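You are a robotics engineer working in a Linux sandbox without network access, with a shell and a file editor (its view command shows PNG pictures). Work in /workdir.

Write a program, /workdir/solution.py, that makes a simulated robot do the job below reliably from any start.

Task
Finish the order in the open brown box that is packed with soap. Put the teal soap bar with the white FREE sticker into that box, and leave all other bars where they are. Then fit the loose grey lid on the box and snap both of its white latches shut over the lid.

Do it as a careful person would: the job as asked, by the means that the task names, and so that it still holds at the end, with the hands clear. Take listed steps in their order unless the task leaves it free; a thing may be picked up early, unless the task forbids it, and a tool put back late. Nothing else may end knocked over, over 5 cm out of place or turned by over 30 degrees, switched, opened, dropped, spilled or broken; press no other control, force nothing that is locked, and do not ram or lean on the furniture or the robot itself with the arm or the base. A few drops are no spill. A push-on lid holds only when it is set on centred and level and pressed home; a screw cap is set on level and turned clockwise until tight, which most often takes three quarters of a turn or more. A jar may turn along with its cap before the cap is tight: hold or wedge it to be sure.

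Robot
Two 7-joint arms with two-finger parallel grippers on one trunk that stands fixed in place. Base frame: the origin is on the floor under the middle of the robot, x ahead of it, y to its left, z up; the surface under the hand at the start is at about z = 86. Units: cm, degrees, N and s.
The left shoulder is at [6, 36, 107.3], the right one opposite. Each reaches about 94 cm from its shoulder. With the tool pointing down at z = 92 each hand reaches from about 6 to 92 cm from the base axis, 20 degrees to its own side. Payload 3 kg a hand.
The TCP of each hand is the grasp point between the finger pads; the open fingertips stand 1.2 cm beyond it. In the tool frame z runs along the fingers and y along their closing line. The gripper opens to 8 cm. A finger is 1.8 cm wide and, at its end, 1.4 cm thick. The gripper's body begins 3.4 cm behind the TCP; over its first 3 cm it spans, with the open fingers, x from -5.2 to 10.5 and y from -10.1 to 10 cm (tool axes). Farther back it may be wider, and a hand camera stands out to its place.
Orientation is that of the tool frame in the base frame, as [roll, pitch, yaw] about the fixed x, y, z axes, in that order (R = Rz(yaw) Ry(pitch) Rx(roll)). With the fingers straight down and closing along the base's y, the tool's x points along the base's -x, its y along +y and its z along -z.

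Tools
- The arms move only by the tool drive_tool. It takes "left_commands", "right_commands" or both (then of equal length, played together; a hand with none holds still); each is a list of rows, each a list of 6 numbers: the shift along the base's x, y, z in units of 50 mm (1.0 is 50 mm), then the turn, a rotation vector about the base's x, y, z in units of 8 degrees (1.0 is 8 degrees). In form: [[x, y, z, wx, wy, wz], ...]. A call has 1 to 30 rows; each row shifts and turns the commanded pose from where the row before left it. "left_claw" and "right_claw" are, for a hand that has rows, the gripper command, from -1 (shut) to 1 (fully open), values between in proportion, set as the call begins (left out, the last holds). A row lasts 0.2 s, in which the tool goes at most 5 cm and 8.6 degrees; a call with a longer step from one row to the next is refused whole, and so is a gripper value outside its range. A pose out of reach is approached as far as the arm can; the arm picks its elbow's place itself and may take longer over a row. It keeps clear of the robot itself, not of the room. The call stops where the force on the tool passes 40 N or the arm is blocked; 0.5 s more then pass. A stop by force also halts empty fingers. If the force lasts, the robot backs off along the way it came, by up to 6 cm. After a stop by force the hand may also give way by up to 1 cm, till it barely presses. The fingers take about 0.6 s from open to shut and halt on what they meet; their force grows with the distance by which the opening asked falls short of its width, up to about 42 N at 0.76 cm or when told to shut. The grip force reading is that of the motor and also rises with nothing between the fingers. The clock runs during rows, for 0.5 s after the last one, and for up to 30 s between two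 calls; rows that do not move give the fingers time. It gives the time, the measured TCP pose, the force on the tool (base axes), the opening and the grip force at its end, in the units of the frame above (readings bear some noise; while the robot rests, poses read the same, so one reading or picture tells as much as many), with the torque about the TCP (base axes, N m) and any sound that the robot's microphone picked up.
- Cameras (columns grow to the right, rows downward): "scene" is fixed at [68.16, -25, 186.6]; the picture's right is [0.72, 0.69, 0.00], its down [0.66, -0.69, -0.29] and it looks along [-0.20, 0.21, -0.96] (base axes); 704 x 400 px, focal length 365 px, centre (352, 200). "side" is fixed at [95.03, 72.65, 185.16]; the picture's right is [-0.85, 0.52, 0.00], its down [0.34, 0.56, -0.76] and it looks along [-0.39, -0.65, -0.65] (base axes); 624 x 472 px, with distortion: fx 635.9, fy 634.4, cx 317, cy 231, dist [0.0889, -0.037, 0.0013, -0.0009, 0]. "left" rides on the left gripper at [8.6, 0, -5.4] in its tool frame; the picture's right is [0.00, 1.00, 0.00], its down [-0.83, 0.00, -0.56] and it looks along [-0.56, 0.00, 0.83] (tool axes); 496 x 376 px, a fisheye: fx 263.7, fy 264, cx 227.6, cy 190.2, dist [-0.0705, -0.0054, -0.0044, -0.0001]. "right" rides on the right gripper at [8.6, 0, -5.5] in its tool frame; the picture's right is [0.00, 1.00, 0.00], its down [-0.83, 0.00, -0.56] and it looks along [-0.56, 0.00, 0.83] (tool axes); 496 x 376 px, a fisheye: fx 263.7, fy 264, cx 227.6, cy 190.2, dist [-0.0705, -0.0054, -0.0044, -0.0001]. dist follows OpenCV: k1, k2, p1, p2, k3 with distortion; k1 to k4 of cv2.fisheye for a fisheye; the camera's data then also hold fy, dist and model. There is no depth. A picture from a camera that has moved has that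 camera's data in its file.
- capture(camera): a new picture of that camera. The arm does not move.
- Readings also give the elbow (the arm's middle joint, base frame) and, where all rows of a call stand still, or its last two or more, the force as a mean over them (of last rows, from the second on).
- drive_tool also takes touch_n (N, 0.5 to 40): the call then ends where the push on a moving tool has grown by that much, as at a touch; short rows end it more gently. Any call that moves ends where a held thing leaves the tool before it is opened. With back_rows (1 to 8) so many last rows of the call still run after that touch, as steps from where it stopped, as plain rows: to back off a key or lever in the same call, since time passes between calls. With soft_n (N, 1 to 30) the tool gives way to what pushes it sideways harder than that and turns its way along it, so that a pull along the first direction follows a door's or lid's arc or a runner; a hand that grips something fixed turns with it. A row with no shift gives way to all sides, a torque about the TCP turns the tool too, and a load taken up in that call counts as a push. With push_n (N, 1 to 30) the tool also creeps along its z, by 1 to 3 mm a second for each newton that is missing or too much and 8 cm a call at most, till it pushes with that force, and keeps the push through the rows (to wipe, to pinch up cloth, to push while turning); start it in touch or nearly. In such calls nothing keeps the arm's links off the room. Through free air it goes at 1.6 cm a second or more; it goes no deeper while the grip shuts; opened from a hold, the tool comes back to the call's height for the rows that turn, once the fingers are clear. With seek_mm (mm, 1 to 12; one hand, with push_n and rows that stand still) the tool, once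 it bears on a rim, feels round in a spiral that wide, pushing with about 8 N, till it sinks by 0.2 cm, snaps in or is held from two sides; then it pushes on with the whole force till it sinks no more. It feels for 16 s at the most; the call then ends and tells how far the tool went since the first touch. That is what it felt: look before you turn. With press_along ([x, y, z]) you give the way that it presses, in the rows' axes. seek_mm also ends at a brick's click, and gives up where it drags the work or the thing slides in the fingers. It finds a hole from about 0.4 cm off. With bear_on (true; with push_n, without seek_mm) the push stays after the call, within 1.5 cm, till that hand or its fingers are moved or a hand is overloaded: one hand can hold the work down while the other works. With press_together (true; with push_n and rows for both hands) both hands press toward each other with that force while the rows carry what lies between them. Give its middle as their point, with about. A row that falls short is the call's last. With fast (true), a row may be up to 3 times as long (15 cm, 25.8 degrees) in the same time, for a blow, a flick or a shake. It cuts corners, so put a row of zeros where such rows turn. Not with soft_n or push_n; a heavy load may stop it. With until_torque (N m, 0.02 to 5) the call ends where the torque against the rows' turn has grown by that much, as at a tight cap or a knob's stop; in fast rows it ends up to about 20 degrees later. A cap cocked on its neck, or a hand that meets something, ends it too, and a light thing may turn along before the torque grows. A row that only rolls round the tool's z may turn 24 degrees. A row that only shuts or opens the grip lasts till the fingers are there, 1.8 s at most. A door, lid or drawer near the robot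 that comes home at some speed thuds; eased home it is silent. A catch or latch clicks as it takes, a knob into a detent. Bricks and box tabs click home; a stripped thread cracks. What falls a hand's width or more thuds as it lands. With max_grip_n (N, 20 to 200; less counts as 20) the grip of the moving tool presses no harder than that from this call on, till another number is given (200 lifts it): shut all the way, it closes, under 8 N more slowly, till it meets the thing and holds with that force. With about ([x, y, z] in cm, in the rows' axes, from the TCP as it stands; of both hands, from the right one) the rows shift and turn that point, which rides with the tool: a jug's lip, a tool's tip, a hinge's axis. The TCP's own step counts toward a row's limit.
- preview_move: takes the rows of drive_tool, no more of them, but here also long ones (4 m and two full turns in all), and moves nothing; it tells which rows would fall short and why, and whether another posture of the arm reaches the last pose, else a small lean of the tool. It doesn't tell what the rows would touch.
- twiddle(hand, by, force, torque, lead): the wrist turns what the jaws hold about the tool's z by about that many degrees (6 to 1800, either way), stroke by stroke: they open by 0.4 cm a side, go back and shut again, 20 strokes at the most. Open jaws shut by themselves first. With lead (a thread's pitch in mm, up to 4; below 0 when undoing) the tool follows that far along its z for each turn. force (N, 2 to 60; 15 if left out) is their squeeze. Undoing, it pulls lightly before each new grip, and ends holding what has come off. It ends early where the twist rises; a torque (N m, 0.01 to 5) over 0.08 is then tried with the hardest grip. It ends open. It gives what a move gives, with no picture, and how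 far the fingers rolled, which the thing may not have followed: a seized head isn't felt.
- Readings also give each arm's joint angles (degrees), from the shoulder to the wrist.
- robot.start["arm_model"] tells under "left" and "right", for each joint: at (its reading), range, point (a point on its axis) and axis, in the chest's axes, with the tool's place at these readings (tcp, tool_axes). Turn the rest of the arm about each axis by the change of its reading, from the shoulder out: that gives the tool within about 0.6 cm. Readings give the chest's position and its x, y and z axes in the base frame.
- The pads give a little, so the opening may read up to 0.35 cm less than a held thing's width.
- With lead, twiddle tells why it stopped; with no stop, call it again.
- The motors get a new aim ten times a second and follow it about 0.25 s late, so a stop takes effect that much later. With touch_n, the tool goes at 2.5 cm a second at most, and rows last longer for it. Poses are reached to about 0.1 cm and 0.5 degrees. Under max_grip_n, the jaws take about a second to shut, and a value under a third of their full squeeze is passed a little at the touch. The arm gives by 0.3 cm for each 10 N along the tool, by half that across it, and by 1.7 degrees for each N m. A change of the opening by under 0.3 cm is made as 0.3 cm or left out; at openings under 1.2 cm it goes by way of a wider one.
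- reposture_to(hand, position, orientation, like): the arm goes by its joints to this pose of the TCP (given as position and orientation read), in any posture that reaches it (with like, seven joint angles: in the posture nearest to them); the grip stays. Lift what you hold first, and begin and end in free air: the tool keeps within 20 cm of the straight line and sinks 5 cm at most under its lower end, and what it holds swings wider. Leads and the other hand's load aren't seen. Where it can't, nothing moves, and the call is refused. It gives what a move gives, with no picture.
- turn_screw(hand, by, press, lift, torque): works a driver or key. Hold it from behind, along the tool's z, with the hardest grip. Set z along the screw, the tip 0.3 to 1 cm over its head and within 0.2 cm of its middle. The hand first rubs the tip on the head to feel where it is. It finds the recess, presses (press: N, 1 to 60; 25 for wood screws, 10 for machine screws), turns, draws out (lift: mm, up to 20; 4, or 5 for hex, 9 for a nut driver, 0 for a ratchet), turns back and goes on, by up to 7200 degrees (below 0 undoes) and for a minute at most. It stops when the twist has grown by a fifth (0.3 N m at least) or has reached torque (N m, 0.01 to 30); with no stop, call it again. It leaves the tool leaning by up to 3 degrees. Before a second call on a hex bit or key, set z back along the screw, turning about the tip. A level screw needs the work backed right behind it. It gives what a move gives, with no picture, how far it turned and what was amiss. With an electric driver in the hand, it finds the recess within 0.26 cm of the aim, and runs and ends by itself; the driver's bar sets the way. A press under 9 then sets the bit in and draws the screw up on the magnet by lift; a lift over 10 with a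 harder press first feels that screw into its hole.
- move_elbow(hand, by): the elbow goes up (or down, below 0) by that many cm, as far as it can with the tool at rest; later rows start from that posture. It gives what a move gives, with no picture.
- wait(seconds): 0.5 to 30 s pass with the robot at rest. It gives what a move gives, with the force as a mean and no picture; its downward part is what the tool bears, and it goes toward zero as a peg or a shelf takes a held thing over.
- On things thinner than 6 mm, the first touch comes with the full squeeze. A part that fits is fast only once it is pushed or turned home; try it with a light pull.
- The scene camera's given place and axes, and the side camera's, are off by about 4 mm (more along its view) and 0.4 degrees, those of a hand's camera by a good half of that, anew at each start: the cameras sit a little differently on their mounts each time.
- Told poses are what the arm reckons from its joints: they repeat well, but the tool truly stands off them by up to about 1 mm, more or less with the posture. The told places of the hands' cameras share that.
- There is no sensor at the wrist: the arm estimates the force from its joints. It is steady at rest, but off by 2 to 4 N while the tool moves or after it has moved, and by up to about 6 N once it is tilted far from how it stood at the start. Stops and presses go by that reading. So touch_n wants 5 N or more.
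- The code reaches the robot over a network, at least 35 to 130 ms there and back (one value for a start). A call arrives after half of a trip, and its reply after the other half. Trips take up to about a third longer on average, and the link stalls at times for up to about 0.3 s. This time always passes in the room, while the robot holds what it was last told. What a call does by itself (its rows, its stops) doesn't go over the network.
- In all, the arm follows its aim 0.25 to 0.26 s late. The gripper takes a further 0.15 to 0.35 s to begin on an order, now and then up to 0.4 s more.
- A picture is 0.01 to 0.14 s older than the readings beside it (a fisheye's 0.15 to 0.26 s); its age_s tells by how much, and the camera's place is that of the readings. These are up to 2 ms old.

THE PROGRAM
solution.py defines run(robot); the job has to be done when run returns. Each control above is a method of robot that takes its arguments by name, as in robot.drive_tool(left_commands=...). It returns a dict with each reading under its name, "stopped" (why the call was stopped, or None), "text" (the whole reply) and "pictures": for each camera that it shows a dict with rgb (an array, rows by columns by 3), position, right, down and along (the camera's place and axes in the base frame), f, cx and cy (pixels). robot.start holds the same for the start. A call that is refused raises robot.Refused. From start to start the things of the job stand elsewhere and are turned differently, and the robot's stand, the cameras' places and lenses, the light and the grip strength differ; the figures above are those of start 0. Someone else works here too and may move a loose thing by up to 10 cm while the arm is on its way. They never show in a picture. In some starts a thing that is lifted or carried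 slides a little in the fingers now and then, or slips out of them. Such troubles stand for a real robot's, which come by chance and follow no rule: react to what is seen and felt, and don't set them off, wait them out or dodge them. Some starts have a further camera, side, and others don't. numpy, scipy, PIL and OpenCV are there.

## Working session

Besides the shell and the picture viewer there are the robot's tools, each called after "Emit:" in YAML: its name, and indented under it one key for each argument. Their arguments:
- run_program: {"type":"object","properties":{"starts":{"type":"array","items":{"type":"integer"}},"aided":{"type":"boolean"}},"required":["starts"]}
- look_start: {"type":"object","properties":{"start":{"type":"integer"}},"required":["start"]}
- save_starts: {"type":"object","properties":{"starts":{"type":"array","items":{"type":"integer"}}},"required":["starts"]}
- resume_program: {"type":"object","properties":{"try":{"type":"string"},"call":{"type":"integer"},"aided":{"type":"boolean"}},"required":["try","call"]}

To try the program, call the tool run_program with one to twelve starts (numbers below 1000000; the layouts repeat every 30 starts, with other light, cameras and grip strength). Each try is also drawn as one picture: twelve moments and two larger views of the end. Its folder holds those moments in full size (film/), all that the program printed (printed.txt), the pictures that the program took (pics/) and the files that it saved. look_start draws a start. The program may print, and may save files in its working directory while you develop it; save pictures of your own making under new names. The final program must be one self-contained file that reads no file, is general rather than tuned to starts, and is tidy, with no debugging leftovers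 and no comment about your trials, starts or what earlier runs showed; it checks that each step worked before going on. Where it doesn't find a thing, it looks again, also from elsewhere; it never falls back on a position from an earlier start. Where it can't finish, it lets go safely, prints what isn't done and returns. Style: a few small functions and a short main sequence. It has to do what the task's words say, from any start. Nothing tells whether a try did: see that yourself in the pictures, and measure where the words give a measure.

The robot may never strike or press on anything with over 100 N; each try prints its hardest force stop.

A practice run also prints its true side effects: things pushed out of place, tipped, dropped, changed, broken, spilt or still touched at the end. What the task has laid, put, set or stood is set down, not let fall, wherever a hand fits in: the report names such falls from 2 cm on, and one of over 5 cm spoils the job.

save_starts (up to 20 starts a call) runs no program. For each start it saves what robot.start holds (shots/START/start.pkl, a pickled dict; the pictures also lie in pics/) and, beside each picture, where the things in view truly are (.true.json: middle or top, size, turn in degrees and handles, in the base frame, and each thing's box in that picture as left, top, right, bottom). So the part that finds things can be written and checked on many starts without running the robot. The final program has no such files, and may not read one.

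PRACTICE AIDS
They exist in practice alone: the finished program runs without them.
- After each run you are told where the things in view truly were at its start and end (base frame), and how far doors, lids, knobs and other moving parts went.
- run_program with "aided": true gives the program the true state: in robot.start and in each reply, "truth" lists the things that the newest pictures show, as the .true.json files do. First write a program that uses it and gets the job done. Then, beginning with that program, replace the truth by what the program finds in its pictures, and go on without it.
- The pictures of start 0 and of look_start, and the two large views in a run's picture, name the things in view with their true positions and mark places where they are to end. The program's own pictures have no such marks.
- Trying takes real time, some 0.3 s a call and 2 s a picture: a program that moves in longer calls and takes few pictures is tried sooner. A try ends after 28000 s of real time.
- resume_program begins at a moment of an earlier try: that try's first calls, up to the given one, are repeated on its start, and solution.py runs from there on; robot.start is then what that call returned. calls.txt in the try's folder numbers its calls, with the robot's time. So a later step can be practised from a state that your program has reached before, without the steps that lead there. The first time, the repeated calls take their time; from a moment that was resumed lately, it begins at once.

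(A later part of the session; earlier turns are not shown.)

Emit:
run_program:
  starts: [1,2,60,76,47,51]
  aided: true

```text
start 1: the program ran to its end; ended at 184 s after 98 calls; force stops 0; side effects: none; picture: runs/016_start1/film.png
truly, at the start (base frame, cm): stickered soap bar middle [43.6, 35.7, 87.0], turned -41.0 degrees; storage box middle [73.7, -3.3, 93.0], turned -88.0 degrees; left box-one latch middle [73.1, 11.6, 98.2], turned to 170.0 degrees (shut 0.0, open 170.0); right box-one latch middle [74.2, -18.1, 98.2], turned to 170.0 degrees (shut 0.0, open 170.0); soap bar middle [71.2, 2.6, 93.6], turned -88.0 degrees; soap bar middle [71.6, -9.0, 93.6], turned -87.0 degrees; soap bar middle [70.5, 2.5, 91.5], turned -88.0 degrees; box lid middle [49.0, 0.0, 86.7], turned -90.0 degrees; soap bar middle [71.0, -9.1, 91.5], turned -88.0 degrees; soap bar middle [70.1, 2.4, 89.4], turned -88.0 degrees
truly, at the end (base frame, cm): stickered soap bar middle [71.0, 0.8, 95.7], turned -88.0 degrees; storage box middle [73.7, -3.3, 93.0], turned -88.0 degrees; left box-one latch middle [73.2, 10.5, 100.1], turned to -0.0 degrees (shut 0.0, open 170.0); right box-one latch middle [74.2, -17.1, 100.1], turned to -0.0 degrees (shut 0.0, open 170.0); box lid middle [73.7, -3.3, 99.6], turned -88.0 degrees; soap bar middle [71.2, 2.6, 93.6], turned -88.0 degrees; soap bar middle [71.6, -9.0, 93.6], turned -87.0 degrees; soap bar middle [78.8, -8.7, 93.6], turned -87.0 degrees; soap bar middle [78.4, 3.0, 93.6], turned -89.0 degrees; soap bar middle [71.0, -9.1, 91.5], turned -88.0 degrees; soap bar middle [70.5, 2.5, 91.5], turned -88.0 degrees; soap bar middle [78.4, -8.9, 91.5], turned -87.0 degrees; soap bar middle [78.0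, 2.8, 91.5], turned -88.0 degrees; soap bar middle [70.6, -9.2, 89.4], turned -88.0 degrees; soap bar middle [78.0, -9.0, 89.4], turned -87.0 degrees; soap bar middle [70.2, -9.2, 87.3], turned -88.0 degrees
truly, parts that move: left box-one latch turns from 0 (shut) to 170 (open) degrees: 170 at the start, -0 to 170 on the way, -0 at the end; right box-one latch turns from 0 (shut) to 170 (open) degrees: 170 at the start, -0 to 170 on the way, -0 at the end
Done.

start 2: the program ran to its end; ended at 176 s after 90 calls; force stops 0; side effects: none; picture: runs/016_start2/film.png
truly, at the start (base frame, cm): stickered soap bar middle [58.3, 36.7, 87.0], turned -146.0 degrees; storage box middle [68.7, -8.3, 93.0], turned -88.0 degrees; left box-one latch middle [68.1, 6.6, 98.2], turned to 170.0 degrees (shut 0.0, open 170.0); right box-one latch middle [69.2, -23.1, 98.2], turned to 170.0 degrees (shut 0.0, open 170.0); soap bar middle [66.6, -13.9, 93.6], turned -87.0 degrees; soap bar middle [66.0, -14.1, 91.5], turned -88.0 degrees; soap bar middle [65.6, -14.2, 89.4], turned -88.0 degrees; soap bar middle [73.9, -13.7, 93.7], turned -86.0 degrees; soap bar middle [66.2, -2.4, 93.6], turned -88.0 degrees; soap bar middle [65.2, -14.2, 87.3], turned -88.0 degrees; soap bar middle [73.5, -13.9, 91.6], turned -87.0 degrees; soap bar middle [65.5, -2.5, 91.5], turned -88.0 degrees; box lid middle [44.0, -5.0, 86.7], turned -90.0 degrees; soap bar middle [73.1, -14.0, 89.5], turned -87.0 degrees; soap bar middle [65.1, -2.6, 89.4], turned -88.0 degrees; soap bar middle [73.4, -2.0, 93.7], turned -89.0 degrees
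truly, at the end (base frame, cm): stickered soap bar middle [66.1, -3.7, 95.7], turned -88.0 degrees; storage box middle [68.7, -8.3, 93.0], turned -88.0 degrees; left box-one latch middle [68.1, 5.5, 100.1], turned to -0.0 degrees (shut 0.0, open 170.0); right box-one latch middle [69.2, -22.1, 100.1], turned to -0.0 degrees (shut 0.0, open 170.0); box lid middle [68.7, -8.3, 99.6], turned -88.0 degrees; soap bar middle [66.2, -2.4, 93.6], turned -88.0 degrees; soap bar middle [66.6, -14.0, 93.6], turned -87.0 degrees; soap bar middle [73.4, -2.0, 93.6], turned -89.0 degrees; soap bar middle [73.8, -13.7, 93.6], turned -87.0 degrees; soap bar middle [65.5, -2.5, 91.5], turned -88.0 degrees; soap bar middle [73.0, -2.2, 91.5], turned -88.0 degrees; soap bar middle [65.6, -14.2, 89.4], turned -88.0 degrees; soap bar middle [65.2, -14.2, 87.3], turned -88.0 degrees; soap bar middle [64.7, -2.7, 87.3], turned -88.0 degrees; soap bar middle [83.8, 14.7, 87.0], turned -89.0 degrees
truly, parts that move: left box-one latch turns from 0 (shut) to 170 (open) degrees: 170 at the start, -0 to 170 on the way, -0 at the end; right box-one latch turns from 0 (shut) to 170 (open) degrees: 170 at the start, -0 to 170 on the way, -0 at the end
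Done.

start 60: the program ran to its end; ended at 253 s after 120 calls; force stops 0; side effects: none; picture: runs/016_start60/film.png
truly, at the start (base frame, cm): stickered soap bar middle [47.8, 16.0, 87.0], turned 30.0 degrees; storage box middle [68.7, -13.2, 93.0], turned -88.0 degrees; left box-one latch middle [68.1, 1.6, 98.2], turned to 170.0 degrees (shut 0.0, open 170.0); right box-one latch middle [69.2, -28.1, 98.2], turned to 170.0 degrees (shut 0.0, open 170.0); soap bar middle [66.6, -18.9, 93.6], turned -87.0 degrees; soap bar middle [66.0, -19.1, 91.5], turned -88.0 degrees; soap bar middle [65.6, -19.2, 89.4], turned -88.0 degrees; soap bar middle [73.9, -18.7, 93.7], turned -86.0 degrees; soap bar middle [66.2, -7.3, 93.6], turned -88.0 degrees; soap bar middle [73.5, -18.9, 91.6], turned -87.0 degrees; box lid middle [44.0, -10.0, 86.7], turned -90.0 degrees; soap bar middle [65.5, -7.5, 91.5], turned -88.0 degrees
truly, at the end (base frame, cm): stickered soap bar middle [66.0, -9.5, 95.7], turned 93.0 degrees; storage box middle [68.7, -13.2, 93.0], turned -88.0 degrees; left box-one latch middle [68.1, 0.6, 100.1], turned to -0.0 degrees (shut 0.0, open 170.0); right box-one latch middle [69.2, -27.0, 100.1], turned to -0.0 degrees (shut 0.0, open 170.0); box lid middle [68.7, -13.2, 99.6], turned -87.0 degrees; soap bar middle [66.2, -7.3, 93.6], turned -88.0 degrees; soap bar middle [66.6, -18.9, 93.6], turned -87.0 degrees; soap bar middle [73.4, -7.0, 93.6], turned -89.0 degrees; soap bar middle [73.8, -18.7, 93.6], turned -87.0 degrees; soap bar middle [65.5, -7.5, 91.5], turned -88.0 degrees; soap bar middle [66.0, -19.1, 91.5], turned -88.0 degrees; soap bar middle [65.6, -19.2, 89.4], turned -88.0 degrees; soap bar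 middle [65.1, -7.6, 89.4], turned -88.0 degrees; soap bar middle [83.8, 9.7, 87.0], turned -89.0 degrees
truly, parts that move: left box-one latch turns from 0 (shut) to 170 (open) degrees: 170 at the start, -0 to 170 on the way, -0 at the end; right box-one latch turns from 0 (shut) to 170 (open) degrees: 170 at the start, -0 to 170 on the way, -0 at the end
pack_bar: what the left hand held slipped out
Done.

start 76: the program ran to its end; ended at 172 s after 90 calls; force stops 0; side effects: none; picture: runs/016_start76/film.png
truly, at the start (base frame, cm): stickered soap bar middle [38.6, 26.8, 87.0], turned -53.0 degrees; storage box middle [63.7, -13.2, 93.0], turned -88.0 degrees; left box-one latch middle [63.1, 1.6, 98.2], turned to 170.0 degrees (shut 0.0, open 170.0); right box-one latch middle [64.2, -28.1, 98.2], turned to 170.0 degrees (shut 0.0, open 170.0); soap bar middle [61.6, -18.9, 93.6], turned -87.0 degrees; soap bar middle [61.0, -19.1, 91.5], turned -88.0 degrees; soap bar middle [68.9, -18.7, 93.7], turned -86.0 degrees; soap bar middle [60.6, -19.2, 89.4], turned -88.0 degrees; soap bar middle [61.2, -7.3, 93.6], turned -88.0 degrees; soap bar middle [68.5, -18.9, 91.6], turned -87.0 degrees; soap bar middle [60.5, -7.5, 91.5], turned -88.0 degrees; soap bar middle [68.1, -19.0, 89.5], turned -87.0 degrees; soap bar middle [68.4, -7.0, 93.7], turned -89.0 degrees; soap bar middle [60.1, -7.6, 89.4], turned -88.0 degrees; soap bar middle [68.0, -7.2, 91.6], turned -89.0 degrees
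truly, at the end (base frame, cm): stickered soap bar middle [61.1, -8.9, 95.7], turned -88.0 degrees; storage box middle [63.7, -13.3, 93.0], turned -88.0 degrees; left box-one latch middle [63.1, 0.6, 100.1], turned to -0.0 degrees (shut 0.0, open 170.0); right box-one latch middle [64.2, -27.1, 100.1], turned to -0.0 degrees (shut 0.0, open 170.0); box lid middle [63.7, -13.3, 99.6], turned -88.0 degrees; soap bar middle [61.2, -7.3, 93.6], turned -88.0 degrees; soap bar middle [61.6, -18.9, 93.6], turned -87.0 degrees; soap bar middle [68.4, -7.0, 93.6], turned -89.0 degrees; soap bar middle [68.8, -18.7, 93.6], turned -87.0 degrees; soap bar middle [61.0, -19.1, 91.5], turned -88.0 degrees; soap bar middle [68.4, -18.9, 91.5], turned -87.0 degrees; soap bar middle [60.6, -19.2, 89.4], turned -88.0 degrees; soap bar middle [68.0, -19.0, 89.4], turned -87.0 degrees; soap bar middle [78.8, 9.7, 87.0], turned -89.0 degrees
truly, parts that move: left box-one latch turns from 0 (shut) to 170 (open) degrees: 170 at the start, -0 to 170 on the way, -0 at the end; right box-one latch turns from 0 (shut) to 170 (open) degrees: 170 at the start, -0 to 170 on the way, -0 at the end
Done.

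start 47: the program ran to its end; ended at 313 s after 147 calls; force stops 1, the hardest at 40 N; side effects: none; picture: runs/016_start47/film.png
truly, at the start (base frame, cm): stickered soap bar middle [77.7, 27.1, 87.0], turned -40.0 degrees; storage box middle [73.7, -8.3, 93.0], turned -88.0 degrees; left box-one latch middle [73.1, 6.6, 98.2], turned to 170.0 degrees (shut 0.0, open 170.0); right box-one latch middle [74.2, -23.1, 98.2], turned to 170.0 degrees (shut 0.0, open 170.0); soap bar middle [71.6, -14.0, 93.6], turned -87.0 degrees; soap bar middle [71.0, -14.1, 91.5], turned -88.0 degrees
truly, at the end (base frame, cm): stickered soap bar middle [71.1, -4.6, 95.7], turned -88.0 degrees; storage box middle [73.7, -8.2, 93.0], turned -88.0 degrees; left box-one latch middle [73.2, 5.6, 100.1], turned to -0.0 degrees (shut 0.0, open 170.0); right box-one latch middle [74.2, -22.0, 100.1], turned to -0.0 degrees (shut 0.0, open 170.0); box lid middle [73.7, -8.2, 99.6], turned -88.0 degrees; soap bar middle [71.6, -14.1, 93.6], turned -88.0 degrees; soap bar middle [71.2, -2.3, 93.6], turned -88.0 degrees; soap bar middle [78.8, -13.7, 93.6], turned -87.0 degrees; soap bar middle [78.4, -2.0, 93.6], turned -89.0 degrees; soap bar middle [70.5, -2.5, 91.5], turned -88.0 degrees; soap bar middle [78.4, -13.9, 91.5], turned -88.0 degrees; soap bar middle [88.8, 14.7, 87.0], turned -89.0 degrees
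truly, parts that move: left box-one latch turns from 0 (shut) to 170 (open) degrees: 170 at the start, -0 to 170 on the way, -0 at the end; right box-one latch turns from 0 (shut) to 170 (open) degrees: 170 at the start, -0 to 170 on the way, -0 at the end
pack_bar: what the left hand held slipped out
fit_lid: the lid does not show where it should be
Done.

start 51: the program ran to its end; ended at 187 s after 90 calls; force stops 0; side effects: none; picture: runs/016_start51/film.png
truly, at the start (base frame, cm): stickered soap bar middle [48.7, 37.0, 87.0], turned -126.0 degrees; storage box middle [68.7, -13.3, 93.0], turned -88.0 degrees; left box-one latch middle [68.1, 1.6, 98.2], turned to 170.0 degrees (shut 0.0, open 170.0); right box-one latch middle [69.2, -28.1, 98.2], turned to 170.0 degrees (shut 0.0, open 170.0); soap bar middle [66.2, -7.4, 93.6], turned -88.0 degrees; soap bar middle [66.6, -18.9, 93.6], turned -87.0 degrees
truly, at the end (base frame, cm): stickered soap bar middle [66.1, -9.0, 95.7], turned -88.0 degrees; storage box middle [68.7, -13.3, 93.0], turned -88.0 degrees; left box-one latch middle [68.1, 0.5, 100.1], turned to -0.0 degrees (shut 0.0, open 170.0); right box-one latch middle [69.2, -27.1, 100.1], turned to -0.0 degrees (shut 0.0, open 170.0); box lid middle [68.7, -13.3, 99.6], turned -88.0 degrees; soap bar middle [66.2, -7.4, 93.6], turned -88.0 degrees; soap bar middle [66.6, -19.0, 93.6], turned -87.0 degrees; soap bar middle [73.4, -7.0, 93.6], turned -89.0 degrees; soap bar middle [73.8, -18.7, 93.6], turned -87.0 degrees; soap bar middle [66.0, -19.1, 91.5], turned -88.0 degrees; soap bar middle [65.6, -19.2, 89.4], turned -88.0 degrees; soap bar middle [65.2, -19.2, 87.3], turned -88.0 degrees; soap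 bar middle [83.8, 9.7, 87.0], turned -89.0 degrees
truly, parts that move: left box-one latch turns from 0 (shut) to 170 (open) degrees: 170 at the start, -0 to 170 on the way, -0 at the end; right box-one latch turns from 0 (shut) to 170 (open) degrees: 170 at the start, -0 to 170 on the way, -0 at the end
Done.
```

```bash
cd /workdir && cat dev/main.py
```

```text
"""Pack the soap bar with the FREE sticker, fit the lid on the box and shut its latches.

Lengths are in cm, angles in degrees, poses are 4 x 4 matrices in the base frame. A thing's frame lies
in the middle of its top with y along its long side. A hand's frame lies in its TCP with z back along
the fingers and y along their closing line.
"""
from collections import namedtuple
from contextlib import suppress

import cv2
import numpy as np
from numpy.linalg import inv, norm
from scipy.ndimage import gaussian_filter1d
from scipy.optimize import least_squares
from scipy.spatial.transform import Rotation

TABLE = 86.0
CARRY_HEIGHT = TABLE + 19
SIDE = {"left": 1, "right": -1}
OTHER = {"left": "right", "right": "left"}

# How far x, y, z, yaw, pitch and roll of a pose may be off before it is fitted to a picture.
LEVEL = np.array([3, 3, 0.01, 10, 0.01, 0.01])
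FREE = np.array([3, 3, 1, 10, 3, 3])

# A rounded rectangle in a thing's top. Its wall goes `drop` down and `flare` out in x and y; the
# middle `gap` of either end is left out.
Outline = namedtuple("Outline", "width length radius drop flare gap", defaults=(0, (0, 0), 0))
# A thing counts as seen when at least the share `enough` of its outlines lies on edges of the picture.
Kind = namedtuple("Kind", "name colour height slack enough outlines")
BOX = Kind("box", "brown", 14.0, FREE, 0.65, [Outline(20.7, 28.25, 2.3, 1.3, gap=14.5)])
LID = Kind("lid", "grey", 1.4, FREE, 0.62, [Outline(21.9, 29.45, 2.6, 1.4, gap=12.0), Outline(17.95, 25.5, 1.3)])
BAR = Kind("bar", "teal", 2.1, LEVEL, 0.5, [Outline(5.5, 9.6, 0.3, 1.05, (0.3, 0.95))])


class Trouble(Exception):
    """A step did not go as it should."""


# ---------------------------------------------------------------- geometry

def frame(x=0.0, y=0.0, z=0.0, yaw=0.0, pitch=0.0, roll=0.0):
    pose = np.eye(4)
    pose[:3, :3] = Rotation.from_euler("ZYX", [yaw, pitch, roll], degrees=True).as_matrix()
    pose[:3, 3] = x, y, z
    return pose


def parts(pose):
    return np.append(pose[:3, 3], Rotation.from_matrix(pose[:3, :3]).as_euler("ZYX", degrees=True))


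def apply(pose, points):
    return np.asarray(points, float) @ pose[:3, :3].T + pose[:3, 3]


def turn_between(start, end):
    return Rotation.from_matrix(end[:3, :3] @ start[:3, :3].T).as_rotvec(degrees=True)


def close(one, other, distance, angle):
    return norm((one - other)[:3, 3]) < distance and norm(turn_between(one, other)) < angle


def at_height(pose, z):
    return frame(z=z - pose[2, 3]) @ pose


# ---------------------------------------------------------------- pictures

def balanced(rgb):
    """The colours scaled so that the white table reads about (1, 1, 1)."""
    darkest = rgb.min(2)
    low, high = np.percentile(darkest, [80, 98])
    return (rgb / rgb[(darkest >= low) & (darkest <= high)].mean(0)).astype(np.float32)


def project(picture, points):
    """The pixels of base-frame points; those that the camera cannot see fall far outside."""
    x, y, z = ((points - picture["position"]) @ picture[axis] for axis in ("right", "down", "along"))
    radius = np.hypot(x, y) + 1e-9
    angle = np.arctan2(radius, z)
    size = angle if picture.get("model") == "fisheye" else np.tan(np.minimum(angle, 1.2))
    terms = picture.get("dist", [])[:4 if picture.get("model") == "fisheye" else 2]
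    size = size * np.polyval([*terms[::-1], 1], size ** 2) / radius
    pixels = np.stack([picture["cx"] + picture["f"] * size * x,
                       picture["cy"] + picture.get("fy", picture["f"]) * size * y], -1)
    return np.where((angle < 1.08)[..., None], pixels, -1000.0)


def sample(image, pixels):
    return cv2.remap(image, pixels.astype(np.float32), None, cv2.INTER_LINEAR)


def top_view(picture, plane, half, step):
    """The plane seen square on: columns along its x, rows along its y, its origin in the middle."""
    xs, ys = (np.arange(-round(h / step), round(h / step) + 1) * step for h in half)
    grid = np.stack([*np.meshgrid(xs, ys), np.zeros((len(ys), len(xs)))], -1)
    return sample(picture["rgb"], project(picture, apply(plane, grid)))


def colour_mask(view, colour):
    red, green, blue = channels = cv2.split(cv2.GaussianBlur(view, (0, 0), 0.8))
    top, bottom = np.max(channels, 0), np.min(channels, 0)
    return {"teal": (green > 1.25 * red + 0.05) & (blue > 1.15 * red + 0.04),
            "brown": (red > 1.2 * green + 0.01) & (red > 1.15 * blue) & (top < 0.55),
            "grey": (top - bottom < 0.04 + 0.15 * top) & (top > 0.15) & (top < 0.7)}[colour].astype(np.float32)


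def shade(rgb, colour):
    """An image in which a thing of that colour is darker than what is round it."""
    if colour == "teal":
        return (rgb[..., 0] - rgb[..., 1]) / (rgb[..., 0] + rgb[..., 1] + 0.2)
    return np.log(rgb.mean(2) + 0.3)


def trace(outlines, step=0.4):
    """Points along the outlines, their outward normals and the ways down their walls."""
    rows = []
    for outline in outlines:
        corners = np.array([(1, 1, 0), (-1, 1, 0), (-1, -1, 0), (1, -1, 0)]) * [
            outline.width / 2 - outline.radius, outline.length / 2 - outline.radius, 0]
        for quarter, (corner, following) in enumerate(zip(corners, np.roll(corners, -1, 0))):
            bend = np.linspace(0, 1, int(1.6 * outline.radius / step), endpoint=False)
            side = np.linspace(corner, following, int(norm(following - corner) / step), endpoint=False)
            for centre, turn in [(corner, part) for part in bend] + [(point, 1) for point in side]:
                angle = (quarter + turn) * np.pi / 2
                normal = np.array([np.cos(angle), np.sin(angle), 0])
                point = centre + outline.radius * normal
                if abs(point[0]) >= outline.gap / 2:
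                    rows.append([point, normal, [*(normal[:2] * outline.flare), -outline.drop]])
    return np.swapaxes(rows, 0, 1)


def rough_poses(picture, kind, plane, half):
    """The places in the plane where the thing's outer outline suits the edges and colours best."""
    step, outer = 0.4, kind.outlines[0]
    view = top_view(picture, plane @ frame(z=-outer.drop / 2), half, step)
    slope = np.array(np.gradient(cv2.GaussianBlur(shade(view, kind.colour), (0, 0), 1.0))[::-1])
    slope /= norm(slope, axis=0) + 0.03
    inside = colour_mask(view, kind.colour)
    points, normals, walls = trace([outer])
    middle, yaws, scores = int(norm(points, axis=1).max() / step) + 3, range(-90, 90, 3), []
    for yaw in yaws:
        spots, outward = apply(frame(yaw=yaw), points + walls / 2), apply(frame(yaw=yaw), normals)
        score = 0
        for image, inset, weight in ((slope[0], 0, outward[:, 0]), (slope[1], 0, outward[:, 1]), (inside, 0.6, 1)):
            kernel = np.zeros((2 * middle + 1,) * 2, np.float32)
            cells = np.round((spots - inset * outward) / step).astype(int) + middle
            np.add.at(kernel, (cells[:, 1], cells[:, 0]), weight / len(points) / 2)
            score = score + cv2.filter2D(image, -1, kernel, borderType=cv2.BORDER_CONSTANT)
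        scores.append(score)
    best, turn, poses = np.max(scores, 0), np.argmax(scores, 0), []
    count, apart = (8, 4.5) if kind is BAR else (4, 1.5)
    while len(poses) < count and best.max() > 0.4:
        column, row = cv2.minMaxLoc(best)[3]
        x, y = (np.array([column, row]) - np.array(best.shape[::-1]) // 2) * step
        poses.append(plane @ frame(x, y, yaw=yaws[turn[row, column]]))
        cv2.circle(best, (column, row), int(apart / step), 0, -1)
    return poses


def silhouette(kind, pose, eye):
    """The points of a thing that form its edges as seen from the eye, with their outward normals."""
    points, normals, walls = trace(kind.outlines)
    facing = np.cross(walls, np.cross([0, 0, 1], normals))
    wall_seen = np.sum(facing * (apply(inv(pose), eye) - points), 1) > 0
    return points + wall_seen[:, None] * walls, normals


def fit(picture, kind, pose):
    """Pull a thing's outlines onto the picture's edges: (the share of them that lie on one, the pose)."""
    image = cv2.GaussianBlur(shade(picture["rgb"], kind.colour), (0, 0), 0.7)
    change = np.zeros(6)
    for reach in (1.4, 0.8, 0.5, 0.4):
        now = pose @ frame(*change)
        points, normals = silhouette(kind, now, picture["position"])
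        pixels, outer, ahead = (project(picture, apply(now, points + 0.01 * way))
                                for way in (0, normals, np.cross([0, 0, 1], normals)))
        outward = (ahead - pixels)[:, ::-1] * [-1, 1] / (norm(ahead - pixels, axis=1)[:, None] + 1e-9)
        pixels_per_cm = np.maximum(np.sum((outer - pixels) * outward, 1) / 0.01, 4)
        steps = np.linspace(-reach, reach, 81) * pixels_per_cm[:, None]
        inside, outside = (sample(image, pixels[:, None] + (steps + side)[..., None] * outward[:, None])
                           for side in (-0.5, 0.5))
        rise = gaussian_filter1d(outside - inside, 1.5, axis=0)
        peak = rise.argmax(1)
        good = (rise.max(1) > 0.015) & (peak > 0) & (peak < 80) & np.all(inside * outside != 0, 1)
        edges = pixels + steps[np.arange(len(steps)), peak, None] * outward

        def misses(trial):
            seen = project(picture, apply(pose @ frame(*trial), points))
            return (np.sum((seen - edges) * outward, 1) / pixels_per_cm)[good]

        for _ in range(4):
            weights = 1 / np.hypot(1, misses(change) / (reach / 3))
            change = least_squares(lambda trial: np.append(weights * misses(trial), 0.3 * trial / kind.slack),
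                                   change, method="lm").x
    return np.sum(np.abs(misses(change)) < 0.2) / len(points), pose @ frame(*change)


def measure(picture, kind, pose):
    """The thing's pose with its height and tilt: the best fit from several places round the given one."""
    starts = [pose @ frame(x, y) for x in (0, 1.5, -1.5) for y in (0, 1.5, -1.5)]
    share, pose = max((fit(picture, kind, start) for start in starts), key=lambda item: item[0])
    if share < kind.enough:
        raise Trouble(f"the {kind.name} does not show where it should be")
    return pose


def sticker_pattern(step):
    """The white label with FREE on it, as a top view shows it."""
    fine = 0.02
    label = np.ones((round(1.6 / fine), round(3.4 / fine)), np.float32)
    stem, top, waist, foot = [(0, 1), (0, -1)], [(0, 1), (1, 1)], [(0, 0), (1, 0)], [(0, -1), (1, -1)]
    bowl = [(0, 1), (1, 0.85), (1, 0.15), (0.3, 0), (1, -0.2), (1, -1)]
    for left, strokes in ((0.71, [stem, top, waist]), (1.25, [stem, bowl]),
                          (1.9, [stem, top, waist, foot]), (2.44, [stem, top, waist, foot])):
        lines = [((np.array(stroke) * [0.3, 0.48] + [left, 0.8]) / fine).astype(np.int32) for stroke in strokes]
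        cv2.polylines(label, lines, False, 0.0, round(0.17 / fine))
    label = cv2.resize(label, None, fx=fine / step, fy=fine / step, interpolation=cv2.INTER_AREA)
    return cv2.GaussianBlur(label, (0, 0), 0.08 / step)


def sticker_margin(picture, bar):
    """Above 0 if the bar's top bears the FREE sticker. Blur flatters other print, so a far view needs more."""
    step = 0.06
    views = (top_view(picture, bar @ frame(yaw=yaw), (5.7, 3.0), step)[..., 1] for yaw in (86, 90, 94, 266, 270, 274))
    match = max(cv2.matchTemplate(view, sticker_pattern(step), cv2.TM_CCOEFF_NORMED).max() for view in views)
    return match - min(0.63 + 0.003 * norm(picture["position"] - bar[:3, 3]), 0.8)


def locate(pictures, kind, plane, half):
    """The pose of the thing in the plane, as the pictures show it best, or None. A bar needs the sticker."""
    found = []
    for picture in pictures:
        for rough in rough_poses(picture, kind, plane, half):
            share, pose = fit(picture, kind, rough)
            x, y, z, yaw, pitch, roll = parts(inv(plane) @ pose)
            if share > kind.enough and abs(z) < 2 and np.hypot(pitch, roll) < 5:
                margin = sticker_margin(picture, pose) if kind is BAR else 1
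                if margin > 0:
                    found.append((margin + share / 10, plane @ frame(x, y, yaw=yaw)))
    return max(found, key=lambda item: item[0], default=(0, None))[1]


def bar_in_box(picture, box):
    return any(sticker_margin(picture, bar) > 0 for bar in rough_poses(picture, BAR, box @ frame(z=-3.2), (10, 14)))


def latch_over_lid(picture, lid, side):
    """Whether the white latch at that end shows on top of the grey lid."""
    flap, *rims = (np.median(top_view(picture, lid @ frame(x, side * y, 0.2), (0.8, 0.4), 0.1))
                   for x, y in ((0, 12.8), (-7.5, 13.6), (7.5, 13.6)))
    return flap > 1.3 * np.mean(rims)


# ---------------------------------------------------------------- arms

def shoulder(hand):
    return np.array([6, 36 * SIDE[hand], 107.3])


def within_reach(hand, goal):
    """The goal, leant about the TCP as little as it takes to leave the arm neither straight nor folded."""
    axis = np.cross(goal[:3, 2], shoulder(hand) - goal[:3, 3])
    for angle in sorted(range(-20, 21), key=abs):
        pose = goal.copy()
        pose[:3, :3] = Rotation.from_rotvec(angle * axis / norm(axis), degrees=True).as_matrix() @ goal[:3, :3]
        x, y, z = apply(inv(pose), shoulder(hand))
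        if 23 < np.hypot(np.hypot(x, y) - 8.8, z - 20.7) < 70.5:
            return pose
    return goal


def best_hand(grip, preferred):
    """The hand that has to lean least for the grip."""
    def lean(hand):
        return norm(turn_between(grip, within_reach(hand, grip)))
    return OTHER[preferred] if 0 < lean(OTHER[preferred]) + 1 < lean(preferred) else preferred


class Arms:
    def __init__(self, robot):
        self.robot, self.state = robot, robot.start
        self.sounds = ""
        self.taken_from = {}

    def pose(self, hand):
        return frame(*self.state[f"{hand}_position"], *self.state[f"{hand}_orientation"][::-1]) @ frame(pitch=180)

    def opening(self, hand):
        return self.state[f"{hand}_opening"]

    def look(self, camera):
        picture = self.robot.capture(camera=camera)["pictures"][camera]
        return dict(picture, rgb=balanced(picture["rgb"]))

    def drive(self, hand, rows, **options):
        try:
            self.state = self.robot.drive_tool(**{f"{hand}_commands": rows}, **options)
        except self.robot.Refused as refusal:
            raise Trouble(f"a move was refused ({refusal})")
        self.sounds += "".join(line for line in self.state["text"].splitlines() if line.startswith("heard"))
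        if "left the tool" in (self.state["stopped"] or ""):
            self.taken_from.pop(hand, None)
            raise Trouble(f"what the {hand} hand held slipped out")

    def grip(self, hand, opening):
        self.drive(hand, [[0] * 6], **{f"{hand}_claw": opening / 4 - 1})

    def go(self, hand, goal, step, **options):
        """Go straight toward the goal, `step` cm a row; tells whether the hand got there."""
        goal = within_reach(hand, goal)
        start, end = parts(self.pose(hand)), parts(goal)
        for pose in (start, end):
            pose[3] = (pose[3] + 45 * SIDE[hand] + 180) % 360 - 180 - 45 * SIDE[hand]
        count = int(max(norm((end - start)[:3]) / step, np.abs(end - start)[3:].sum() / 7)) + 1
        path = [frame(*pose) for pose in np.linspace(start, end, count + 1)]
        rows = [[*((b - a)[:3, 3] / 5).tolist(), *(turn_between(a, b) / 8).tolist()] for a, b in zip(path, path[1:])]
        for first in range(0, count, 30):
            self.drive(hand, rows[first:first + 30], **options)
            if self.state["stopped"]:
                return False
        return close(self.pose(hand), goal, 0.6, 2.5)

    def move(self, hand, goal, step=4.0):
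        """Go through free air; on the way down close to the table, stop at any touch."""
        guard = {"touch_n": 12} if goal[2, 3] < min(TABLE + 10, self.pose(hand)[2, 3] - 1) else {}
        for _ in range(2):
            if self.go(hand, goal, step, **guard):
                return
            if self.state["stopped"]:
                break
        raise Trouble(f"the {hand} hand did not get there ({self.state['stopped'] or 'out of reach'})")

    def feel(self, hand, goal, force, step=0.4):
        """Go slowly toward the goal; tells whether the hand met something on the way."""
        self.go(hand, goal, step, touch_n=force)
        return bool(self.state["stopped"])


# ---------------------------------------------------------------- steps

def survey(arms, kind, *other_planes):
    """Look from one place after another, until the thing is found on the table or in one of the planes."""
    planes = [(frame(60, 5, TABLE + kind.height), (45, 55))] + [(plane, (26, 26)) for plane in other_planes]
    for x, y in ((48, 5), (38, 12), (58, 15), (45, -3)):
        for hand in sorted(SIDE, key=lambda hand: -SIDE[hand] * (y - arms.pose("left")[1, 3] + 19)):
            arms.move(hand, frame(x, y + 19 * SIDE[hand], TABLE + 37, pitch=15))
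        pictures = [arms.look(camera) for camera in ("left", "right", "scene")]
        for plane, half in planes:
            pose = locate(pictures, kind, plane, half)
            if pose is not None:
                return pose
    raise Trouble(f"the {kind.name} is nowhere to be seen")


def close_in(arms, hand, kind, thing, views):
    """Take the hand through its views of the thing, starting over whenever that is not where it was."""
    for _ in range(4):
        for view in views:
            arms.move(hand, thing @ view)
            seen = locate([arms.look(hand)], kind, thing, (26, 26) if kind is not BAR else (18, 18))
            if seen is None or not close(seen, thing, 1.5, 6):
                thing = thing if seen is None else seen
                break
            thing = seen
        else:
            return thing
    raise Trouble(f"the {kind.name} is not where it was seen")


def watch_pose(hand):
    """From above the box's end on that hand's side, its camera looks into the box."""
    return frame(-3, 17 * SIDE[hand], 21, yaw=-90 * SIDE[hand], pitch=-15)


def watch(arms, kind, thing):
    """The mean of where the two hands see the box, or the lid on it."""
    return frame(*np.mean([parts(close_in(arms, hand, kind, thing, [watch_pose(hand)])) for hand in SIDE], 0))


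def take(arms, hand, grip, width):
    """Come down on the grip and shut the fingers on something of that width."""
    arms.move(hand, grip @ frame(z=3.5))
    arms.feel(hand, grip, 8)
    if not close(arms.pose(hand), within_reach(hand, grip), 0.7, 5):
        raise Trouble("a finger landed on something")
    arms.grip(hand, 0)
    arms.taken_from[hand] = arms.pose(hand)
    if abs(arms.opening(hand) - width) > 0.5:
        raise Trouble("the fingers did not get a proper hold")


def release(arms, hand):
    """Open the fingers a little and draw them up."""
    arms.grip(hand, min(arms.opening(hand) + 1.6, 8))
    del arms.taken_from[hand]
    arms.move(hand, frame(z=8) @ arms.pose(hand))


def set_down(arms, hand, place):
    for pose in (arms.pose(hand), place):
        arms.go(hand, at_height(pose, CARRY_HEIGHT), 2.5)
    arms.feel(hand, frame(z=-0.5) @ place, 6)
    release(arms, hand)


def pick_bar(arms, box):
    """Take the bar with the sticker across its width and lift it; tells which hand has it."""
    bar = survey(arms, BAR)
    hand = best_hand(at_height(bar, TABLE + 2), "left" if bar[1, 3] > 0 else "right")
    side, idle = SIDE[hand], OTHER[hand]
    arms.move(idle, box @ watch_pose(idle) if side * bar[1, 3] > 0 else frame(55, -55 * side, TABLE + 45))
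    if (bar @ frame(yaw=90 + 60 * side))[0, 0] < 0:
        bar = bar @ frame(yaw=180)
    arms.grip(hand, 8)
    arms.move(hand, at_height(bar @ frame(yaw=90), TABLE + 25))
    bar = close_in(arms, hand, BAR, bar, [frame(z=14, yaw=90), frame(z=4, yaw=90)])
    take(arms, hand, bar @ frame(z=-0.65, yaw=90), 6.1)
    arms.move(hand, frame(z=8) @ arms.pose(hand), 2.5)
    return hand


def lay_in_box(arms, hand, box):
    """Carry the bar in over the nearer end of the box and set it down on the bars there."""
    side, end = SIDE[hand], np.sign(apply(inv(box), arms.pose(hand)[:3, 3])[1])
    outside, spot = (box @ frame(-2.5, y, yaw=-90 * side) for y in (28 * end, 5 * side))
    for place in (outside, spot):
        arms.move(hand, at_height(place, CARRY_HEIGHT), 2.5)
    if not arms.feel(hand, spot @ frame(z=-6), 6, 0.3) or arms.pose(hand)[2, 3] > box[2, 3] - 1:
        raise Trouble("the bar did not come to rest in the box")
    release(arms, hand)
    arms.move(hand, spot @ frame(z=12))


def pack_bar(arms):
    box = watch(arms, BOX, survey(arms, BOX))
    if not any(bar_in_box(arms.look(hand), box) for hand in SIDE):
        lay_in_box(arms, pick_bar(arms, box), box)
        if not any(bar_in_box(arms.look(hand), box) for hand in SIDE):
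            raise Trouble("the bar does not show in the box")
    return box


def rim_grip(hand, x):
    """A hand's pose in the lid's frame when it pinches the middle of a long rim."""
    return frame(x, 0, 0.35, yaw=-90 * SIDE[hand])


def pick_lid(arms, box):
    """Take the lid by its near rim and hold it up beside the box; tells which hand has it."""
    beside = at_height(box @ frame(-25), TABLE + LID.height)
    on_top, leaning = box @ frame(z=1.2), box @ frame(-19.5, 0, -5.8, pitch=-40)
    lid = survey(arms, LID, on_top, leaning)
    hand = best_hand(lid @ frame(-10), "right")
    arms.move(OTHER[hand], box @ watch_pose(OTHER[hand]))
    arms.grip(hand, 4.8)
    if lid[2, 2] < 0.9:
        take(arms, hand, lid @ rim_grip(hand, 10), 2.1)
        set_down(arms, hand, beside @ rim_grip(hand, 10))
        arms.grip(hand, 4.8)
        lid = beside
    lid = close_in(arms, hand, LID, lid, [frame(-3, 4 * SIDE[hand], 24, yaw=-90 * SIDE[hand])])
    take(arms, hand, lid @ rim_grip(hand, -10), 2.1)
    for place in (arms.pose(hand), beside @ rim_grip(hand, -10)):
        arms.move(hand, at_height(place, CARRY_HEIGHT), 2)
    return hand


def press_on(arms, hand, grip, seat):
    """Line the held lid up over its seat, as the other hand sees the two, and press until it snaps on."""
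    arms.sounds = ""
    for x, y in ((0, 0), (0, 0), (0.25, 0), (-0.25, 0), (0, 0.25), (0, -0.25)):
        aim = seat @ frame(x, y)
        for _ in range(2):
            arms.move(hand, frame(z=2.5) @ aim @ grip, 2)
            grip = inv(measure(arms.look(OTHER[hand]), LID, arms.pose(hand) @ inv(grip))) @ arms.pose(hand)
        arms.move(hand, frame(z=2.5) @ aim @ grip, 2)
        arms.feel(hand, frame(z=-1) @ aim @ grip, 8)
        if "snap" in arms.sounds:
            return
    raise Trouble("the lid did not snap onto the box")


def fit_lid(arms, box):
    hand = pick_lid(arms, box)
    watcher, grip = OTHER[hand], rim_grip(hand, -10)
    box = close_in(arms, watcher, BOX, box, [watch_pose(watcher)])
    seat = measure(arms.look(watcher), BOX, box) @ frame(z=0.3)
    arms.move(hand, at_height(seat @ grip, CARRY_HEIGHT), 2.5)
    press_on(arms, hand, grip, seat)
    release(arms, hand)
    arms.move(hand, box @ watch_pose(hand))
    if not close(measure(arms.look(watcher), LID, seat), seat, 0.7, 2):
        raise Trouble("the lid does not sit on the box")
    return box @ frame(z=0.3)


def shut_latch(arms, hand, lid):
    """With shut fingers, lift the hanging flap from below, fold it over the lid and press it home."""
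    side, lid = SIDE[hand], watch(arms, LID, lid)

    def beside(out, up):
        return lid @ frame(0, side * (14.25 + out), up - 1.2, yaw=-90 * side, pitch=-45)

    arms.grip(hand, 0)
    arms.sounds = ""
    arms.move(hand, beside(7, 5))
    for out, up in ((6, -3.2), (2.9, -3.2), (2.9, 2), (1.5, 3.3), (-1, 3.3)):
        arms.feel(hand, beside(out, up), 15)
    if "click" not in arms.sounds:
        arms.feel(hand, beside(-1, 2.4), 15, 0.1)
    arms.move(hand, beside(2, 8))
    arms.move(hand, lid @ watch_pose(hand))
    if "click" not in arms.sounds or not latch_over_lid(arms.look(hand), lid, side):
        raise Trouble(f"the {hand} latch did not shut")


def clear_hands(arms):
    """Set back what a hand still holds, and raise both hands."""
    for hand, place in list(arms.taken_from.items()):
        if arms.opening(hand) > 0.5 and not close(arms.pose(hand), place, 1, 5):
            set_down(arms, hand, place)
        else:
            release(arms, hand)
    for hand in SIDE:
        if arms.pose(hand)[2, 3] < TABLE + 25:
            arms.go(hand, at_height(arms.pose(hand), TABLE + 27), 4)


def attempt(step, arms, *details):
    """Do a step, beginning anew with empty hands if it goes wrong."""
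    for _ in range(6):
        try:
            return step(arms, *details)
        except Trouble as trouble:
            print(f"{step.__name__}: {trouble}")
        with suppress(Trouble):
            clear_hands(arms)
    raise Trouble(f"{step.__name__} failed")


def run(robot):
    arms = Arms(robot)
    to_do = ["put the bar in the box", "fit the lid", "shut the left latch", "shut the right latch"]
    with suppress(Trouble):
        box = attempt(pack_bar, arms)
        to_do.pop(0)
        lid = attempt(fit_lid, arms, box)
        to_do.pop(0)
        for hand in SIDE:
            attempt(shut_latch, arms, hand, lid)
            to_do.pop(0)
    print("Not done: " + ", ".join(to_do) if to_do else "Done.")
```

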